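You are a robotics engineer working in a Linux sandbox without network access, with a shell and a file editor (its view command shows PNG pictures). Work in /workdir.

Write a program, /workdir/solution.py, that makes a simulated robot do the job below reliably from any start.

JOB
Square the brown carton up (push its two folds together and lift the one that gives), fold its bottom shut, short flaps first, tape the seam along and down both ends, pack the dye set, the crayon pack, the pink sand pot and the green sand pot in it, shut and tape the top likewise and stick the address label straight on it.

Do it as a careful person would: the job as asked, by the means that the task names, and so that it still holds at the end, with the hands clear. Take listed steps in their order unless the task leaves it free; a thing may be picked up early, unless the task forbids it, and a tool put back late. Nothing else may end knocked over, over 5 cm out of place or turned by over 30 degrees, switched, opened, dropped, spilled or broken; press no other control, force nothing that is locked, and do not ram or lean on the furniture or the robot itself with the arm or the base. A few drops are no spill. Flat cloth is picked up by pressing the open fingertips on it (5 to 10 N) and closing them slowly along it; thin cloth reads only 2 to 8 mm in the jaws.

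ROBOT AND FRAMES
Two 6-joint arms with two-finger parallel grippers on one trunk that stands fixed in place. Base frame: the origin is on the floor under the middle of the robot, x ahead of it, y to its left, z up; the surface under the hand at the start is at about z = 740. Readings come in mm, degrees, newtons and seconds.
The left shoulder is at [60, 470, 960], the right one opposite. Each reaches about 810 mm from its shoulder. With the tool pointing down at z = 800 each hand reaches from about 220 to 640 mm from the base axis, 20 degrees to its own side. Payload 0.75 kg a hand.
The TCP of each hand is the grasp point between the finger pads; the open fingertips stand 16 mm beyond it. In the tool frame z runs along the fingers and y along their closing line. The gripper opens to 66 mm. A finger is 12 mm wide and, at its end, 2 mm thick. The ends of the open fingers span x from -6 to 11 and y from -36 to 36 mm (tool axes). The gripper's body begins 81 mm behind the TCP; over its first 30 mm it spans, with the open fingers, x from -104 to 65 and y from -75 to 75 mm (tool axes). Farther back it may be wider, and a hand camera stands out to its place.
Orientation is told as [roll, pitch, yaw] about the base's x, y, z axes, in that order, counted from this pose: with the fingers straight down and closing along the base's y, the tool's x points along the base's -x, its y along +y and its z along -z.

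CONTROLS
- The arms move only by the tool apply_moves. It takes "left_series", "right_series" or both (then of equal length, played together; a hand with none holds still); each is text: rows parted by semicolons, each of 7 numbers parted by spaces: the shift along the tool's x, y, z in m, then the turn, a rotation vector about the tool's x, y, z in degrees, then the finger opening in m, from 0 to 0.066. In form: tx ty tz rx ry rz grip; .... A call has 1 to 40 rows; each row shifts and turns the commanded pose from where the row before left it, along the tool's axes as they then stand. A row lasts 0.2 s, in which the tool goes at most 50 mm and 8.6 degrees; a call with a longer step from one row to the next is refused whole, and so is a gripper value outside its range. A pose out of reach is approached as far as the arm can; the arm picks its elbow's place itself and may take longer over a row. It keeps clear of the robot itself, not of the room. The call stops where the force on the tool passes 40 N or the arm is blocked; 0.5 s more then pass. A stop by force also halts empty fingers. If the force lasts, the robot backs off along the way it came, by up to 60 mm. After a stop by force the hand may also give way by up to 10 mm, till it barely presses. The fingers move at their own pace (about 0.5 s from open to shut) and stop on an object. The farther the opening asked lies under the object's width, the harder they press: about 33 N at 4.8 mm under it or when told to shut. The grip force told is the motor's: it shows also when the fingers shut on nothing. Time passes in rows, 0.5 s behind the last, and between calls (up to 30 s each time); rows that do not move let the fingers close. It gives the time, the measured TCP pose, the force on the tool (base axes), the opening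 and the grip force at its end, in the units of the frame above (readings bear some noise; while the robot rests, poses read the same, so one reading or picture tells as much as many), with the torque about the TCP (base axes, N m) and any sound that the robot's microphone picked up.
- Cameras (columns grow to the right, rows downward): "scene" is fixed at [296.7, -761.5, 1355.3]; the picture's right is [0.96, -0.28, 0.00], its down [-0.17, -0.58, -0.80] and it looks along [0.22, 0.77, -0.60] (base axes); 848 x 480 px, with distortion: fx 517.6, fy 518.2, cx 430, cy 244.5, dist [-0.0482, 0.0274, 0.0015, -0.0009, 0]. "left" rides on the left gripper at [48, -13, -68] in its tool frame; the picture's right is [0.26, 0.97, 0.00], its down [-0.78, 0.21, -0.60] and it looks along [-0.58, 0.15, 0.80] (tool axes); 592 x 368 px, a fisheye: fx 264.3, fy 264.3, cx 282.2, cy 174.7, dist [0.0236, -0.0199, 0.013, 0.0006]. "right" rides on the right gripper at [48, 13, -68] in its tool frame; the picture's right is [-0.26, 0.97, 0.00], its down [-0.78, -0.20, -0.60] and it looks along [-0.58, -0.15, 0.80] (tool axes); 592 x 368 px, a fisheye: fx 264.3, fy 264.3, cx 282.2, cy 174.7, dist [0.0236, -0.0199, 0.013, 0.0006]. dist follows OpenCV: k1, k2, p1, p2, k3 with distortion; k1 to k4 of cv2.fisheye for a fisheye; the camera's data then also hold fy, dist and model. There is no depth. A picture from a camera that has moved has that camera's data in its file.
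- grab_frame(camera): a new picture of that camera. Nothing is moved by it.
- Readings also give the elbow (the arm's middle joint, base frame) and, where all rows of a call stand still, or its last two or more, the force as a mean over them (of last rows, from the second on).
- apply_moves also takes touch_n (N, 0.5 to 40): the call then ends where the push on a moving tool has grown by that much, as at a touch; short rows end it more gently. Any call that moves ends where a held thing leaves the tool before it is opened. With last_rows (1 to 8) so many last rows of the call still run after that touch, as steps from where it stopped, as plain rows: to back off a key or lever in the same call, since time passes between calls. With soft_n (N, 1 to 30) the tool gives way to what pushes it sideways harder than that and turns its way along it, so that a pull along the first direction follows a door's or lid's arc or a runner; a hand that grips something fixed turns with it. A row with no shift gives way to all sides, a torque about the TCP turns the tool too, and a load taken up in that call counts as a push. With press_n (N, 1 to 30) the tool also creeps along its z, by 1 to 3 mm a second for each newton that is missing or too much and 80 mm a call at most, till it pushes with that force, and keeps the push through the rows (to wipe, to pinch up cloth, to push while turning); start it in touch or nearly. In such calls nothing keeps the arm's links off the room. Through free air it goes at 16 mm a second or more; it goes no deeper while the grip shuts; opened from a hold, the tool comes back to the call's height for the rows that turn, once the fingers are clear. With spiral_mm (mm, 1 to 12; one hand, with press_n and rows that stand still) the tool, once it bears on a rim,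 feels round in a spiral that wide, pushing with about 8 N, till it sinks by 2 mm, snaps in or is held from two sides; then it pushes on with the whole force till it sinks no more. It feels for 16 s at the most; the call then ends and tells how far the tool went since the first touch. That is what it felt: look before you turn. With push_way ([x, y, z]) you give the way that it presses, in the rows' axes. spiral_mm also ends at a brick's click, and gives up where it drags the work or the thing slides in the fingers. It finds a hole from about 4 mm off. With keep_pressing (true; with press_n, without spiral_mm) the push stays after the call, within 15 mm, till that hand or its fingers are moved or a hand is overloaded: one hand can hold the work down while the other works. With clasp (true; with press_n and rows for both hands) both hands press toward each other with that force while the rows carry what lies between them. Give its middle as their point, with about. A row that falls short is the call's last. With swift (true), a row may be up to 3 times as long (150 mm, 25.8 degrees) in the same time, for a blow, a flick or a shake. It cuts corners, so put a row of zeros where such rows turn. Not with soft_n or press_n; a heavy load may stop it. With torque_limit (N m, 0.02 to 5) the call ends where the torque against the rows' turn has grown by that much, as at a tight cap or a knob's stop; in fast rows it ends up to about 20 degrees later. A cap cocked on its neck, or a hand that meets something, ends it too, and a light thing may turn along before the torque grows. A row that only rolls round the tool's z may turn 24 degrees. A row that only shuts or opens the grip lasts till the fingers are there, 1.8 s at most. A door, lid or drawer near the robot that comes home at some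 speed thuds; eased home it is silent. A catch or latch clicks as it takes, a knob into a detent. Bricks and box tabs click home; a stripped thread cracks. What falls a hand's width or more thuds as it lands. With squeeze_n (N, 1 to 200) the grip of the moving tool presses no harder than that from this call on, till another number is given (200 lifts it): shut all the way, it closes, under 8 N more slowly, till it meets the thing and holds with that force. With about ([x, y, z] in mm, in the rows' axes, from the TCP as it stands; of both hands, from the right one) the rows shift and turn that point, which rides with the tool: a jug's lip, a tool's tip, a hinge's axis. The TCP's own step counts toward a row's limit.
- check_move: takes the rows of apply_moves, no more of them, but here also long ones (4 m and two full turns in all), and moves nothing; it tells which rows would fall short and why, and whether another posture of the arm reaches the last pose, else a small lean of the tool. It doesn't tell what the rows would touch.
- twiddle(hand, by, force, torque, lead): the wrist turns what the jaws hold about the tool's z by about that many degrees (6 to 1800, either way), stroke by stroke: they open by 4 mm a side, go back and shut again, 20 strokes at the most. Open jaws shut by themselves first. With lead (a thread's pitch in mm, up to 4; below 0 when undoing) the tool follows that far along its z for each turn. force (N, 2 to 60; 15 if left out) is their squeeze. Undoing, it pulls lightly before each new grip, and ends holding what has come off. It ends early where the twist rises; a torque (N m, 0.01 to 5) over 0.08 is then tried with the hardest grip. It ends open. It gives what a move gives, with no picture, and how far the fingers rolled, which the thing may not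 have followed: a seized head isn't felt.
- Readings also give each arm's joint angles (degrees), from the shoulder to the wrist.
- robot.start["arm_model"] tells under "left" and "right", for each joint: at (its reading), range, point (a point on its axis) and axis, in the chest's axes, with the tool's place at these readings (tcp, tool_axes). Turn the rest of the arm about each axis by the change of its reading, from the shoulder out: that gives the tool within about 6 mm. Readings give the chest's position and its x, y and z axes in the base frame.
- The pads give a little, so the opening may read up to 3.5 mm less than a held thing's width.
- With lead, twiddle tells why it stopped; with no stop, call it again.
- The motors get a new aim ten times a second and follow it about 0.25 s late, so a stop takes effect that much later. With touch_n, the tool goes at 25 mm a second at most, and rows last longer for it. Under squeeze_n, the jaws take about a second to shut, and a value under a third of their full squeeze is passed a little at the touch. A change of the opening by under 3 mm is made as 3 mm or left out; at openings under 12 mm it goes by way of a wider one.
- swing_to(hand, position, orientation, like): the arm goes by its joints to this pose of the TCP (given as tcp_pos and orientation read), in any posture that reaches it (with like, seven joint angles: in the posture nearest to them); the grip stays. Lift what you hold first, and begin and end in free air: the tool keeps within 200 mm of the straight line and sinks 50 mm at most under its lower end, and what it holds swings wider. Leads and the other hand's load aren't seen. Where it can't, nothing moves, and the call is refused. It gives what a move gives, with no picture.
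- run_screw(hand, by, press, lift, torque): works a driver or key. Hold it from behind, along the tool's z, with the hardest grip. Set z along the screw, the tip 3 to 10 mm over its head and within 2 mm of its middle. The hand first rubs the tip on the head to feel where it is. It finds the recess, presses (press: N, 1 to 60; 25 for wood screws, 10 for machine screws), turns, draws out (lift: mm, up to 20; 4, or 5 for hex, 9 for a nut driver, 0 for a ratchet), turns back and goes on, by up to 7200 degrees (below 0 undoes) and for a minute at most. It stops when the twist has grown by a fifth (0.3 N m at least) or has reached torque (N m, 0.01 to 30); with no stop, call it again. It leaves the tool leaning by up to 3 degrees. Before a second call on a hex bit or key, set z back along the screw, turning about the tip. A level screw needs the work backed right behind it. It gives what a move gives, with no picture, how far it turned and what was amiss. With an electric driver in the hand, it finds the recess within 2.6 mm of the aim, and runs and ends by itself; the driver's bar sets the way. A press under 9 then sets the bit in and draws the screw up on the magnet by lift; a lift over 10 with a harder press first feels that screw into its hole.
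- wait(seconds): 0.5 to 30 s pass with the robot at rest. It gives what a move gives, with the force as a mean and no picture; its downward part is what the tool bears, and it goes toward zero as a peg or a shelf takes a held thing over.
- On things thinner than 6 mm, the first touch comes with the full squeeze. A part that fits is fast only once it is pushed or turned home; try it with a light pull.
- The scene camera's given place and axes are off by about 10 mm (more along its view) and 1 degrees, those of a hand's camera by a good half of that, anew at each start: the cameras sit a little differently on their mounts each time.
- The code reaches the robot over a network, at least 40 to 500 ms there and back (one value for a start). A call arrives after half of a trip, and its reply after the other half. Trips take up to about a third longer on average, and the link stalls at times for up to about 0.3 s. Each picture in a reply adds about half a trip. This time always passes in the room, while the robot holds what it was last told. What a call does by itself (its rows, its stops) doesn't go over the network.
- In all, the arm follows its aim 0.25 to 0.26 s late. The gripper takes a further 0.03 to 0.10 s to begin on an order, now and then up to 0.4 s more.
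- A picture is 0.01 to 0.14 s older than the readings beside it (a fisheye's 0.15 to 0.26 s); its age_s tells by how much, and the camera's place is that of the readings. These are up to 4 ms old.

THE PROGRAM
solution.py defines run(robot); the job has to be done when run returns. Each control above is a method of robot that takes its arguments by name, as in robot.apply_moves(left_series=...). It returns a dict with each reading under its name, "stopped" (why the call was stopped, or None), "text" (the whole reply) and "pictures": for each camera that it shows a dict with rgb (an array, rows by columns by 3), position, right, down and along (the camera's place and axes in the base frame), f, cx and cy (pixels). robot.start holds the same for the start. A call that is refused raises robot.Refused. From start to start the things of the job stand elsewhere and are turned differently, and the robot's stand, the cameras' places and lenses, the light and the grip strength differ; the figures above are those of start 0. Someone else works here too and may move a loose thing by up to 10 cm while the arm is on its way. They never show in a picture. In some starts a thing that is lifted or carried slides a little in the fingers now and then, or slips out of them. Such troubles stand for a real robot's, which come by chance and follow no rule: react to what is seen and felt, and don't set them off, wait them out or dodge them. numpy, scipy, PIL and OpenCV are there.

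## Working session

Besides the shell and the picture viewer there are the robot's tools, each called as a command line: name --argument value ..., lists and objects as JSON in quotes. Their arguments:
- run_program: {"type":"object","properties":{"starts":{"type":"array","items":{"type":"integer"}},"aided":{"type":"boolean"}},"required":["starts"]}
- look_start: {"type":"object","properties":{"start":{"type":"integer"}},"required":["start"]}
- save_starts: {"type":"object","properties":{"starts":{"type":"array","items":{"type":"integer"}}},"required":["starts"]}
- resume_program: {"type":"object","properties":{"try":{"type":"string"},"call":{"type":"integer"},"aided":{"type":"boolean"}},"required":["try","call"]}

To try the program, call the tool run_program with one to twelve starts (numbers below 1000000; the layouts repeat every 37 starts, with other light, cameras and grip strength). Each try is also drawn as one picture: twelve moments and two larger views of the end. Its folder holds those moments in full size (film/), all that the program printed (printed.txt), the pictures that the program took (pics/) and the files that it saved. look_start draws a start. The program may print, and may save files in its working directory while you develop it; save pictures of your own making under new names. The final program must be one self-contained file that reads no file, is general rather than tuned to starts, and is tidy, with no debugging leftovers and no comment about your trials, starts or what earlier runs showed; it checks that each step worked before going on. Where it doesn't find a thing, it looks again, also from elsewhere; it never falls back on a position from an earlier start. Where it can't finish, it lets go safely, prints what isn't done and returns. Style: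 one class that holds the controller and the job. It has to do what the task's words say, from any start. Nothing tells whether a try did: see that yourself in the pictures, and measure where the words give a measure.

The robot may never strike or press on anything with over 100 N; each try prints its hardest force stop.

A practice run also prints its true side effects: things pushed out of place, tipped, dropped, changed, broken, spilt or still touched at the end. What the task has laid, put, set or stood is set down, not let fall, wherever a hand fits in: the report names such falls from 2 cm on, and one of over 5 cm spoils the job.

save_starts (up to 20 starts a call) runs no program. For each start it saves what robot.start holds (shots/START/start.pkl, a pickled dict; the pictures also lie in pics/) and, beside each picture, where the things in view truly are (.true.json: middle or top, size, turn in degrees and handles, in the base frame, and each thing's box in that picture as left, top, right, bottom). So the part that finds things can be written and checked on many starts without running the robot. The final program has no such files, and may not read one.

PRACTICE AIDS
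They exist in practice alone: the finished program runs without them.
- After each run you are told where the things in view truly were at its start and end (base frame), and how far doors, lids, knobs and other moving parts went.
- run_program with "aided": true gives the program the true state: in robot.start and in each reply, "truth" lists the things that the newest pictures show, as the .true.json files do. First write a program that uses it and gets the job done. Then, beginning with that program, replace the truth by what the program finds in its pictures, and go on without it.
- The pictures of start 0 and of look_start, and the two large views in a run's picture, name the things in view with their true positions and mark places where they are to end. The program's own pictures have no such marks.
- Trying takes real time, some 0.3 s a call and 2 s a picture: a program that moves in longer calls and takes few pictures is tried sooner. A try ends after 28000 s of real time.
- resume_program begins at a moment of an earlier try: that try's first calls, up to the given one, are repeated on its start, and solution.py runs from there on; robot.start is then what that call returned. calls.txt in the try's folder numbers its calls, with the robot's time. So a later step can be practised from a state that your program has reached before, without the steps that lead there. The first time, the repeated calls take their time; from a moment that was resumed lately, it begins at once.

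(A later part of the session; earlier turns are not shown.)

resume_program --try "063_start9" --call 1 --aided true

```text
start 9: the program ran to its end; ended at 140 s after 50 calls; force stops 0; side effects: party carton back bottom is still touched; picture: runs/065_start9/film.png
truly, at the start (base frame, mm): brown carton middle [437.0, -64.0, 742.0], turned -93.0 degrees; dye set middle [321.0, 134.0, 756.0], turned 102.0 degrees; brown carton inside top [395.0, -62.0, 818.0], turned -93.0 degrees; crayon pack middle [460.0, 193.0, 751.0], turned 107.0 degrees; sand pot middle [335.0, 304.0, 759.0], turned -78.0 degrees; sand pot middle [422.0, 339.0, 759.0], turned -13.0 degrees; address label middle [611.0, 151.0, 815.0], turned -103.0 degrees; brown carton left bottom flap middle [356.0, -25.0, 748.0], turned to 0.0 degrees (shut 90.0, open 0.0); brown carton front bottom flap middle [351.0, -60.0, 742.0], turned to 0.0 degrees (shut 90.0, open 0.0); brown carton left wall middle [439.0, -29.0, 748.0], turned to 2.0 degrees (shut 90.0, open 0.0); brown carton back bottom flap middle [343.0, -209.0, 751.0], turned to 0.0 degrees (shut 90.0, open 0.0); brown carton left top flap middle [521.0, -33.0, 748.0], turned to 0.0 degrees (shut 90.0, open 0.0); brown carton back wall middle [429.0, -214.0, 751.0], turned to 178.0 degrees (shut 90.0, open 0.0); brown carton front top flap middle [523.0, -69.0, 742.0], turned to 0.0 degrees (shut 90.0, open 0.0); brown carton right bottom flap middle [345.0, -245.0, 744.0], turned to -0.0 degrees (shut 90.0, open 0.0); brown carton right wall middle [427.0, -249.0, 744.0], turned to 2.0 degrees (shut 90.0, open 0.0)
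truly, at the end (base frame, mm): brown carton middle [329.0, 81.0, 864.0], turned -72.0 degrees; dye set middle [349.0, 221.0, 756.0], turned 86.0 degrees; brown carton inside top [402.0, 104.0, 906.0], turned -72.0 degrees; crayon pack middle [460.0, 193.0, 751.0], turned 107.0 degrees; sand pot middle [335.0, 304.0, 759.0], turned -78.0 degrees; sand pot middle [422.0, 339.0, 759.0], turned -13.0 degrees; address label middle [611.0, 151.0, 815.0], turned -103.0 degrees; brown carton back bottom flap middle [446.0, -17.0, 950.0], turned to 0.0 degrees (shut 90.0, open 0.0); brown carton front bottom flap middle [329.0, 81.0, 950.0], turned to 0.2 degrees (shut 90.0, open 0.0); brown carton left bottom flap middle [356.0, 139.0, 946.0], turned to -1.4 degrees (shut 90.0, open 0.0); brown carton right bottom flap middle [420.0, -73.0, 946.0], turned to 1.4 degrees (shut 90.0, open 0.0); brown carton back wall middle [446.0, -17.0, 864.0], turned to 148.8 degrees (shut 90.0, open 0.0); brown carton left wall middle [356.0, 138.0, 864.0], turned to 31.2 degrees (shut 90.0, open 0.0); brown carton right wall middle [419.0, -74.0, 864.0], turned to 31.2 degrees (shut 90.0, open 0.0); brown carton back top flap middle [446.0, -17.0, 778.0], turned to -0.7 degrees (shut 90.0, open 0.0); brown carton left top flap middle [355.0, 138.0, 782.0], turned to 1.4 degrees (shut 90.0, open 0.0)
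truly, parts that move: brown carton left bottom flap turns from 90 (shut) to 0 (open) degrees: 0 at the start, -4.1 to 7.5 on the way, -1.4 at the end; brown carton front bottom flap turns from 90 (shut) to 0 (open) degrees: 0 at the start, 0 to 0.9 on the way, 0.2 at the end; brown carton left wall turns from 90 (shut) to 0 (open) degrees: 2 at the start, 2 to 126.2 on the way, 31.2 at the end; brown carton back bottom flap turns from 90 (shut) to 0 (open) degrees: 0 at the start, -8.7 to 1.4 on the way, 0 at the end; brown carton left top flap turns from 90 (shut) to 0 (open) degrees: 0 at the start, -1.3 to 1.4 on the way, 1.4 at the end; brown carton back wall turns from 90 (shut) to 0 (open) degrees: 178 at the start, 53.7 to 178 on the way, 148.8 at the end; brown carton front top flap turns from 90 (shut) to 0 (open) degrees: 0 at the start, 0 to 1.4 on the way, 1.4 at the end; brown carton right bottom flap turns from 90 (shut) to 0 (open) degrees: -0 at the start, -1.2 to 6.3 on the way, 1.4 at the end
```

```bash
cd /workdir && bash lg | cut -c1-150
```

```text
[1|2] square_up:388 l 356,228,1033 e -0,-0,1 g66 F3 r 356,-46,1007 e 0,0,-0 g66 F6  | 433,-139,746 y-93 t0 
[4|10] square_up:388 l 442,56,795 e -1,1,0 g66 F2 r 421,-335,793 e -1,1,-2 g66 F2 
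[5|11] square_up:389 l 444,53,757 e 0,-1,1 g66 F6 r 423,-333,758 e 0,1,0 g66 F4 
[6|13] square_up:391 l 444,52,744 e 1,-1,3 g66 F11 r 424,-332,745 e 1,1,3 g66 F19 
[7|15] square_up:395 l 444,52,743 e 1,2,-1 g66 F23 r 424,-324,746 e 1,-0,0 g66 F22  | 434,-135,746 y-93 t0 
[8|18] square_up:401 r 423,-320,769 e -0,-2,1 g66 F21  | 434,-132,758 y-93 t0 lw11
[9|20] square_up:402 l 447,54,743 e 4,4,-1 g66 F14 r 426,-302,815 e 1,-2,2 g66 F10  | 435,-123,782 y-93 t1 lw30
[10|22] square_up:403 l 447,54,743 e 4,4,-1 g66 F13 r 430,-270,856 e 4,-2,4 g66 F8  | 436,-108,802 y-93 t1 lw51
[11|24] square_up:404 l 447,52,750 e 5,8,-4 g66 F8  | 436,-107,806 y-93 t3 lw53
[12|27] square_up:405 l 443,53,753 e -0,1,-2 g66 F7 r 432,-152,893 e -0,6,5 g66 F10  | 434,-48,826 y-92 t4 lw102
[13|38] square_up:406  | 435,-48,827 y-92 t5 lw104
[14|42] square_up:407 r 423,-330,813 e 0,1,0 g66 F5  | 433,-132,790 y-94 t4 lw34
[15|44] square_up:408 l 437,83,948 e -8,-13,4 g66 F3 r 422,-351,963 e 0,-0,-0 g66 F3  | 434,-128,787 y-94 t0 lw35
SAVED open call 15 /workdir/runs/065_start9
[16|45] stand_up:419 r 423,-351,963 e 1,-0,0 g66 F4 
[17|50] stand_up:419 r 316,-131,913 e -0,0,1 g66 F3 
[18|52] stand_up:420 r 338,-131,830 e 1,1,-1 g66 F5 
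[19|54] stand_up:422 r 345,-132,859 e 2,1,1 g3 F4  | 430,-120,799 y-96 t21 bbf-9 lw11
[20|62] stand_up:432 r 470,-81,967 e 3,-3,7 g3 F10  | 416,-84,864 y-76 t90 lw39
[21|63] stand_up:433 r 469,-80,958 e 2,-3,-2 g40 F2  | 415,-85,864 y-76 t90 lw39
[22|64] stand_up:434 r 484,-137,1017 e 1,-2,-1 g40 F10 
SAVED standing call 22 /workdir/runs/065_start9
[23|65] pinch:440 r 482,-137,1020 e -1,-2,1 g40 F2 
[24|67] pinch:440 r 492,-193,1019 e 1,-2,1 g56 F9 
[25|68] pinch:441 r 498,-186,986 e 7,4,28 g55 F27  | 415,-85,864 y-76 t90 lw39 rbf6
[26|70] pinch:442 r 493,-188,962 e 2,2,3 g3 F9  | 412,-90,864 y-77 t90 lw41
[27|71] fold_short:463 l 435,83,1023 e -10,-12,4 g66 F3 
[28|75] fold_short:463 l 358,104,1013 e -7,-9,1 g0 F7 
[29|77] fold_short:464 l 359,103,966 e -7,-10,1 g0 F3 
[30|80] fold_short:466 l 364,80,968 e -7,-9,2 g0 F8 r 474,-86,962 e 12,-12,3 g2 F9  | 381,-30,864 y-78 t90 lbf8 lw76
[31|85] fold_short:467 l 371,31,886 e -10,-17,13 g0 F8  | 406,-87,864 y-77 t90 lw126
[32|94] fold_short:468  | 406,-86,864 y-77 t90 lw126
[33|97] fold_short:470 l 373,42,1017 e -8,-9,4 g0 F2  | 379,-54,864 y-76 t90 lw101
[34|98] pinch:440 l 373,42,1023 e -8,-9,4 g0 F4  | 373,-34,864 y-76 t90 lw85
[35|102] pinch:440 l 422,46,1022 e -8,-9,3 g56 F9 
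[36|103] pinch:441 l 421,44,965 e -9,-11,6 g56 F7  | 373,-33,864 y-76 t90 lw85
[37|105] pinch:442 l 429,50,964 e -1,-5,5 g3 F7  | 368,-29,864 y-74 t90 lbf-4 lw82
[38|106] unpinch:446 r 463,-71,961 e 1,2,2 g40 F4 
[39|107] unpinch:447 r 462,-72,1017 e 0,1,3 g40 F4 
[40|108] fold_short:463 r 461,-73,1020 e -0,1,1 g40 F3 
[41|112] fold_short:463 r 452,-237,1015 e -0,-1,2 g0 F5 
[42|113] fold_short:464 r 453,-236,966 e 0,-0,0 g0 F3 
[43|121] fold_short:467 r 417,-89,884 e -1,10,10 g0 F13  | 388,34,864 y-72 t90 lw31
[44|129] fold_short:468 
[45|132] fold_short:470 r 419,-102,1016 e 0,-1,3 g0 F4  | 388,32,864 y-72 t90 lw31
[46|133] pinch:440 r 419,-103,1022 e 0,-1,3 g0 F3 
[47|137] pinch:440 r 291,-26,1018 e -1,0,-0 g56 F8 
[48|138] pinch:441 r 290,-28,956 e -2,-1,-2 g56 F2 
[49|140] pinch:442 r 290,-28,956 e -2,-2,-3 g0 F2 
FAIL RuntimeError("a long flap isn't in the fingers") ['job:8', 'shut:512', 'fold_long:476', 'pinch:443', 'check:46']
```

```bash
cd /workdir; ls
```

```text
__pycache__
build.sh
cal
crop.py
ctl.py
dev.py
dry.py
gun1.py
job.py
last.sh
lay.py
lg
lib.py
mont.py
ortho.py
ov.py
pics
runs
shots
solution.py
src
st
start0
steps.py
v
```

```bash
cd /workdir; wc -l src/*; cat src/a_head.py src/b_geom.py src/c_init.py src/d_arm.py
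```

```text
   27 src/a_head.py
  132 src/b_geom.py
   14 src/c_init.py
  201 src/d_arm.py
  138 src/g_carton.py
    4 src/j_job.py
  516 total
"""Makes up the carton, packs it, tapes it shut and labels it.

Lengths are in mm, angles in degrees, forces in N. A hand's pose is the place p of its fingertips and its axes R.
The carton's axes are a (along its seam, away from the left arm) and f (out of its back wall).
"""
import cv2
import numpy as np
from scipy import sparse
from scipy.spatial.transform import Rotation

X, Y, Z = np.eye(3)
O = np.zeros(3)
HANDS = ("left", "right")
MIRROR = {"left": np.array([1., -1, 1]), "right": np.ones(3)}
SHOULDER = np.array([60., -470, 960])
TIP = 16                                                   # from the TCP to the fingertips
LIMITS = np.array([[-175, -104, 2, -175, -105, -175], [175, 70, 178, 175, 126, 175.]])
STIFFNESS = np.array([72., 300, 260, 70, 90, 9])           # of the joints, N m / rad
FRICTION = np.array([.12, .1, .45, .17, .23, .22])         # how far each joint trails its aim, the shoulder by its load
SAG = np.array([0, .145, .08, .28, .21, 0])                # how far each joint gives under the arm's weight, by its load
BENT = 30                                                  # the elbow's angle near full stretch

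TABLE = 740.
LONG, WIDE = 113.5, 78.5                                   # from the carton's middle to the outside of its walls
FLAP = 74
RIM = {"bottom": 913.75, "top": 846.}                      # height of the side that is being shut, once it is shut
GOODS = {"pink sand pot": (50, 50, 38), "green sand pot": (50, 50, 38), "dye set": (100, 50, 32), "crayon pack": (92, 52, 22)}


def vec(*v):
    return np.array(v, float)


def size(v):
    return float(np.linalg.norm(v))


def unit(v):
    return np.asarray(v, float) / np.linalg.norm(v, axis=-1, keepdims=True)


def sin(deg):
    return np.sin(np.radians(deg))


def cos(deg):
    return np.cos(np.radians(deg))


def wrap(deg, period=360):
    return (deg + period / 2) % period - period / 2


def turn(rotvec):
    """The matrix of a rotation vector in degrees."""
    return cv2.Rodrigues(np.radians(rotvec))[0]


def turn_of(R):
    return Rotation.from_matrix(R).as_rotvec(degrees=True)


def heading(deg):
    return vec(cos(deg), sin(deg), 0)


def bearing(v):
    return float(np.degrees(np.arctan2(v[1], v[0])))


def frame(z, x):
    """Tool axes with the fingers along z and the camera's side toward x."""
    y = unit(np.cross(z, x))
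    return np.column_stack([np.cross(y, unit(z)), y, unit(z)])


def lean(way, deg, side=1):
    """Fingers down, pointing deg toward way and closing across it; the camera trails (side 1) or leads (-1)."""
    return frame(sin(deg) * way - cos(deg) * Z, -side * (cos(deg) * way + sin(deg) * Z))


def goal(p=None, R=None, grip=None, push=None):
    """A waypoint of one hand; what is left out stays as it was."""
    return {k: v for k, v in dict(p=p, R=R, grip=grip, push=push).items() if v is not None}


def forward(hand, q):
    """Fingertips, tool axes, elbow and wrist at the joint angles q."""
    m = MIRROR[hand]
    R = turn(q[0] * Z) @ turn(q[1] * Y)
    elbow = SHOULDER + R @ vec(60, 0, 300)
    R = R @ turn(q[2] * Y)
    wrist = elbow + 300 * R[:, 2]
    R = R @ turn(q[3] * Z) @ turn(q[4] * Y) @ turn(q[5] * Z)
    return m * (wrist + (200 + TIP) * R[:, 2]), m[:, None] * R * m, m * elbow, m * wrist


def inverse(hand, p, R):
    """The joint angles for a pose, with the wrist bent down and bent up; none if it is out of reach."""
    m = MIRROR[hand]
    R = m[:, None] * R * m
    w = m * p - (200 + TIP) * R[:, 2] - SHOULDER
    upper, fore, d = np.hypot(60, 300), 300., size(w)
    if not 50 < d < upper + fore - 1.5:
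        return []
    crook = np.degrees(np.arctan2(60, 300))
    q1 = bearing(w)
    q2 = np.degrees(np.arccos(w[2] / d) - np.arccos((upper ** 2 + d ** 2 - fore ** 2) / (2 * upper * d))) - crook
    q3 = np.degrees(np.arccos((d ** 2 - upper ** 2 - fore ** 2) / (2 * upper * fore))) + crook
    W = (turn(q1 * Z) @ turn((q2 + q3) * Y)).T @ R
    q4, q5, q6 = bearing(W[:, 2]), np.degrees(np.arccos(np.clip(W[2, 2], -1, 1))), bearing((-W[2, 0], W[2, 1]))
    return [vec(q1, q2, q3, q4, q5, q6), vec(q1, q2, q3, wrap(q4 + 180), -q5, wrap(q6 + 180))]


def jacobian(hand, q, lever=O):
    """Shift (mm) of a point that rides with the hand, and turn of the tool (degrees), for a degree of each joint."""
    m = MIRROR[hand]
    p, R, elbow, wrist = forward(hand, q)
    fore = turn(q[0] * Z) @ turn((q[1] + q[2]) * Y)
    axes = vec(Z, fore[:, 1], fore[:, 1], fore[:, 2], fore @ turn(q[3] * Z) @ Y, m * R[:, 2]) * m * m[1]
    arms = p + R @ lever - vec(m * SHOULDER, m * SHOULDER, elbow, wrist, wrist, wrist)
    return np.vstack([np.radians(np.cross(axes, arms)).T, axes.T])


def spare(q):
    """How far the joints are from their nearest limit."""
    return min((q - LIMITS[0]).min(), (LIMITS[1] - q).min()) - 4


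def block(p, yaw, dims, **more):
    """A cuboid with the middle of its underside at p."""
    return dict(p=p, yaw=yaw, dims=vec(*dims), **more)


def corners(b, count=2):
    """Points of a block: its corners, or a finer grid."""
    grid = np.stack(np.meshgrid(*[np.linspace(-.5, .5, count)] * 2, (0, 1)), -1).reshape(-1, 3)
    return b["p"] + grid * b["dims"] @ turn(b["yaw"] * Z).T


def gap(points, blocks):
    """How near the points come to the blocks."""
    nearest = np.inf
    for b in blocks:
        out = np.abs((points - b["p"]) @ turn(b["yaw"] * Z) - b["dims"] * Z / 2) - b["dims"] / 2
        nearest = min(nearest, np.linalg.norm(np.maximum(out, 0), axis=1).min())
    return nearest


def fingers(opening):
    """Points on the outside of the fingers, in the tool's axes."""
    return vec(*[(x, side * (opening / 2 + 2 + .38 * h), -h) for h in (0, 15, 30, 50, 75)
                 for x in (-6 - .29 * h, 11 + .23 * h) for side in (-1, 1)])


BODY = np.vstack([corners(block(vec(-8, 0, -125), 0, (55, 154, 30)), 4),       # the fingers' rail
                  corners(block(vec(45, 0, -115), 0, (40, 52, 25))),           # the hand's camera
                  corners(block(vec(-74, 0, -165), 0, (77, 60, 53)), 3)])      # the bracket opposite
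DECK = block(vec(-125, 0, 0), 0, (600, 1400, 830))


class Packer:
    """The controller and the job."""

    def __init__(self, robot):
        self.robot, self.reply, self.heard = robot, robot.start, ""
        self.error = {h: np.zeros(12) for h in HANDS}          # joint offsets, then the camera's shift and turn
        self.trim = {h: np.zeros(6) for h in HANDS}
        self.lever = {h: O for h in HANDS}                     # where a push acts, in the tool's axes
        self.state = {h: dict(grip=66.) for h in HANDS}
        self.aim, self.unsure, self.things = {}, set(), {}
        for h in HANDS:
            self.resync(h)

    # ------------------------------------------------------------------ arms

    def call(self, name, **args):
        reply = getattr(self.robot, name)(**args)
        if "left_tcp_pos" in reply:
            self.reply = reply
        self.heard += str(reply.get("heard", ""))
        return reply

    def read_joints(self, hand):
        return np.delete(vec(*self.reply[hand + "_joint angles"]), 2)

    def pose(self, hand):
        """Where the hand truly is, as far as the calibration knows."""
        return forward(hand, self.read_joints(hand) + self.error[hand][:6])[:2]

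    def opening(self, hand):
        return self.reply[hand + "_grip_width"]

    def force(self, hand):
        return vec(*self.reply[hand + "_wrist_force"])

    def want(self, hand):
        return self.state[hand]["p"]

    def resync(self, hand):
        """After a stop the arm's aim is only roughly known: it holds the hand where it stands."""
        q = self.read_joints(hand) + self.error[hand][:6]
        self.state[hand].update(zip("pR", forward(hand, q)), q=q, push=O, way=np.zeros(6))
        self.trim[hand] = np.zeros(6)
        self.aim[hand] = self.aim_for(hand, self.state[hand])
        self.unsure.add(hand)

    def take_aim(self, hand):
        """In free air, tells the arm outright the aim that it is thought to have."""
        p, R = self.aim[hand]
        angles = Rotation.from_matrix(R * vec(-1, 1, -1)).as_euler("xyz", degrees=True)
        self.call("swing_to", hand=hand, position=p.tolist(), orientation=angles.tolist(), like=self.reply[hand + "_joint angles"])
        self.unsure.discard(hand)

    def solve(self, hand, p, R, near=None, bend=0):
        """Joint angles within the limits for a pose, nearest to near; bend picks the wrist's side. None if there are none."""
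        near = self.state[hand]["q"] if near is None else near
        found = [q for q in inverse(hand, p, R) if spare(q) > 0 and q[4] * bend >= 0]
        return min(found, key=lambda q: np.abs(q - near)[3:].sum(), default=None)

    def follow(self, hand, p, R, near):
        """Joint angles for a pose that the arm comes to smoothly from near."""
        found = [near + wrap(q - near) for q in inverse(hand, p, R)]
        return min(found, key=lambda q: np.abs(q - near)[3:].sum(), default=None)

    def line(self, hand, a, b, rows):
        """Joint angles along the straight way from state a to state b; the wrist rolls the way that its limits allow."""
        D = a["R"].T @ b["R"]
        axis = np.cross(Z, D[:, 2])
        swing = unit(axis) * np.degrees(np.arctan2(size(axis), D[2, 2])) if size(axis) > 1e-8 else O
        short = turn_of(turn(-swing) @ D)[2]
        for roll in (short, short - np.copysign(360, short))[:1 + (abs(short) > 60)]:
            path = [a["q"]]
            for t in np.arange(1, rows + 1) / rows:
                q = self.follow(hand, a["p"] + (b["p"] - a["p"]) * t, a["R"] @ turn(swing * t) @ turn(roll * t * Z), path[-1])
                if q is None or spare(q) < -2:
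                    break
                path.append(q)
            else:
                return path
        raise RuntimeError(f"the {hand} hand can't reach {np.round(b['p'])}")

    def arc(self, hand, a, b, rows, bend):
        """Joint angles along a way on which the wrist's joints turn evenly and the working point goes straight."""
        q = self.solve(hand, b["p"], b["R"], a["q"], bend)
        if q is None:
            raise RuntimeError(f"the {hand} hand can't reach {np.round(b['p'])}")
        path, lever = np.linspace(a["q"], q, rows + 1), self.lever[hand]
        for q, point in zip(path[1:-1], np.linspace(a["p"] + a["R"] @ lever, b["p"] + b["R"] @ lever, rows + 1)[1:]):
            for _ in range(6):
                p, R = forward(hand, q)[:2]
                J = jacobian(hand, q, lever)[:3, :3]
                q[:3] += np.linalg.solve(J.T @ J + np.eye(3), J.T @ (point - p - R @ lever))
                q[2] = max(q[2], min(a["q"][2], path[-1][2], BENT))
        return list(path)

    def plan(self, paths, step=35., spin=7., fly=None):
        """The states of the hands row by row. With fly (the wrist's bend, or 0) the arms go by their joints."""
        paths = {h: p if isinstance(p, list) else [p] for h, p in paths.items()}
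        states = {h: [self.state[h]] for h in paths}
        for i in range(max(map(len, paths.values()))):
            ends = {h: (states[h][-1], {**states[h][-1], **(p[i] if i < len(p) else {})}) for h, p in paths.items()}

            def route(h, n):
                return self.line(h, *ends[h], n) if fly is None else self.arc(h, *ends[h], n, fly)

            rows = 1
            for h, (a, b) in ends.items():
                qs = route(h, 8)
                poses = [forward(h, q)[:2] for q in qs]
                rows = max(rows, size(b["push"] - a["push"]) / 5, np.abs(np.diff(qs, axis=0)).max() * 8 / (2 * spin),
                           *(8 * max(size(p1 - p0) / step, size(turn_of(R0.T @ R1)) / spin)
                             for (p0, R0), (p1, R1) in zip(poses, poses[1:])))
            rows = int(np.ceil(rows - 1e-3))
            for h, (a, b) in ends.items():
                for k, q in enumerate(route(h, rows)[1:], 1):
                    last = states[h][-1]
                    states[h].append(dict(zip("pR", forward(h, q)), q=q, grip=b["grip"],
                                          push=a["push"] + (b["push"] - a["push"]) * k / rows,
                                          way=np.clip(last["way"] + (q - last["q"]) / .12, -1, 1)))
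        return {h: s[1:] for h, s in states.items()}

    def aim_for(self, hand, state):
        """The aim that brings the soft, offset joints to a state and makes the hand push as it says."""
        load = jacobian(hand, state["q"], -130 * Z)[2]
        q = state["q"] - self.error[hand][:6] + self.trim[hand] + SAG * load + state["way"] * FRICTION * vec(1, abs(load[1]), 1, 1, 1, 1)
        if state["push"].any():
            torque = np.degrees(jacobian(hand, state["q"], self.lever[hand])[:3].T @ state["push"])
            q = q + np.degrees(torque / 1000 / STIFFNESS)
        p, R = forward(hand, q)[:2]
        return p - TIP * R[:, 2], R

    def move(self, left=None, right=None, step=35., spin=7., fly=None, hold=0, **options):
        """Takes the hands through their waypoints. Tells whether a touch ended the move; any other stop is an error."""
        states = self.plan({h: p for h, p in zip(HANDS, (left, right)) if p is not None}, step, spin, fly)
        rows, last = [], dict(self.aim)
        for now in zip(*(s + s[-1:] * hold for s in states.values())):
            now = dict(zip(states, now))
            aims = {h: self.aim_for(h, s) for h, s in now.items()}
            steps = {h: (p - last[h][0], turn_of(last[h][1].T @ R)) for h, (p, R) in aims.items()}
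            parts = 1 + int(max(max(size(d) / 49, size(r) / 8.4) for d, r in steps.values()))
            for t in np.arange(1, parts + 1) / parts:
                rows.append({h: (last[h][0] + d * t, last[h][1] @ turn(r * t), now[h]) for h, (d, r) in steps.items()})
            last.update(aims)
        for first in range(0, len(rows), 40):
            series = {}
            for h in states:
                text = []
                for p, R, self.state[h] in (row[h] for row in rows[first:first + 40]):
                    p0, R0 = self.aim[h]
                    numbers = (*R0.T @ (p - p0) / 1000, *turn_of(R0.T @ R), self.state[h]["grip"] / 1000)
                    text.append(" ".join(f"{v:.6f}" for v in numbers))
                    self.aim[h] = p, R
                series[h + "_series"] = ";".join(text)
            reply = self.call("apply_moves", **series, **options)
            short = [k for k in reply if "out of reach" in k]
            if reply["stopped"] or short:
                for h in states:
                    self.resync(h)
                if short or "touch_n" not in options:
                    raise RuntimeError(f"an arm was stopped: {reply['stopped'] or short[0]}")
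                return True
        return False

    def go(self, hand, *path, **options):
        return self.move(**{hand: list(path)}, **options)

    def settle(self, *hands, tolerance=1.5):
        """Takes up what the hands, in free air, still lack of their places."""
        weight = vec(1, 1, 1, 3, 3, 3)
        for _ in range(3):
            off = [h for h in hands if size(self.pose(h)[0] - self.want(h)) > tolerance]
            if not off:
                break
            for h in off:
                (p, R), state = self.pose(h), self.state[h]
                J = jacobian(h, state["q"]) * weight[:, None]
                lack = np.linalg.solve(J.T @ J + np.eye(6), J.T @ (np.r_[state["p"] - p, turn_of(state["R"] @ R.T)] * weight))
                big = np.abs(lack) > .08
                self.trim[h] = np.clip(self.trim[h] + lack * big, -1.5, 1.5)
                state["way"] = np.where(big, np.sign(lack), state["way"])
            self.move(**{h: goal() for h in off}, hold=1)
            tolerance += .7

    def reaches(self, hand, p, R, bend=0):
        """Whether the hand gets to a pose with its elbow still bent and its wrist off the robot's deck."""
        q = self.solve(hand, p, R, bend=bend)
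        if q is None or q[2] < BENT:
            return False
        wrist = forward(hand, q)[3]
        return gap(p + BODY @ R.T, [DECK]) > 18 and (wrist[0] > 215 or wrist[2] > 885)

    def fly(self, left=None, right=None, over=None, bend=1, **options):
        """Takes hands far through free air: up to the height over, across, and down to their goals."""
        goals = {h: g for h, g in zip(HANDS, (left, right)) if g is not None}
        path = {h: [g] for h, g in goals.items()}
        if over:
            for h, g in goals.items():
                self.trim[h] = np.zeros(6)
                path[h] = [self.raised(h, self.state[h], over), self.raised(h, g, over), g]
            self.move(**{h: goal(p[0]["p"], p[0]["R"]) for h, p in path.items()}, fly=0)
            path = {h: p[1:] for h, p in path.items()}
            for h in sorted(self.unsure & set(goals)):
                self.take_aim(h)
        self.move(**path, fly=bend, **options)

    def raised(self, hand, pose, height):
        """A pose lifted to a height, and drawn toward the shoulder as far as the arm needs."""
        p = vec(*pose["p"][:2], max(pose["p"][2], height))
        wrist = p - (200 + TIP) * pose["R"][:, 2] - MIRROR[hand] * SHOULDER
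        excess = size(wrist[:2]) - np.sqrt(597 ** 2 - wrist[2] ** 2)
        if excess > 0 and p[2] > pose["p"][2]:
            p[:2] -= unit(wrist[:2]) * excess
        return {**pose, "p": p}
```

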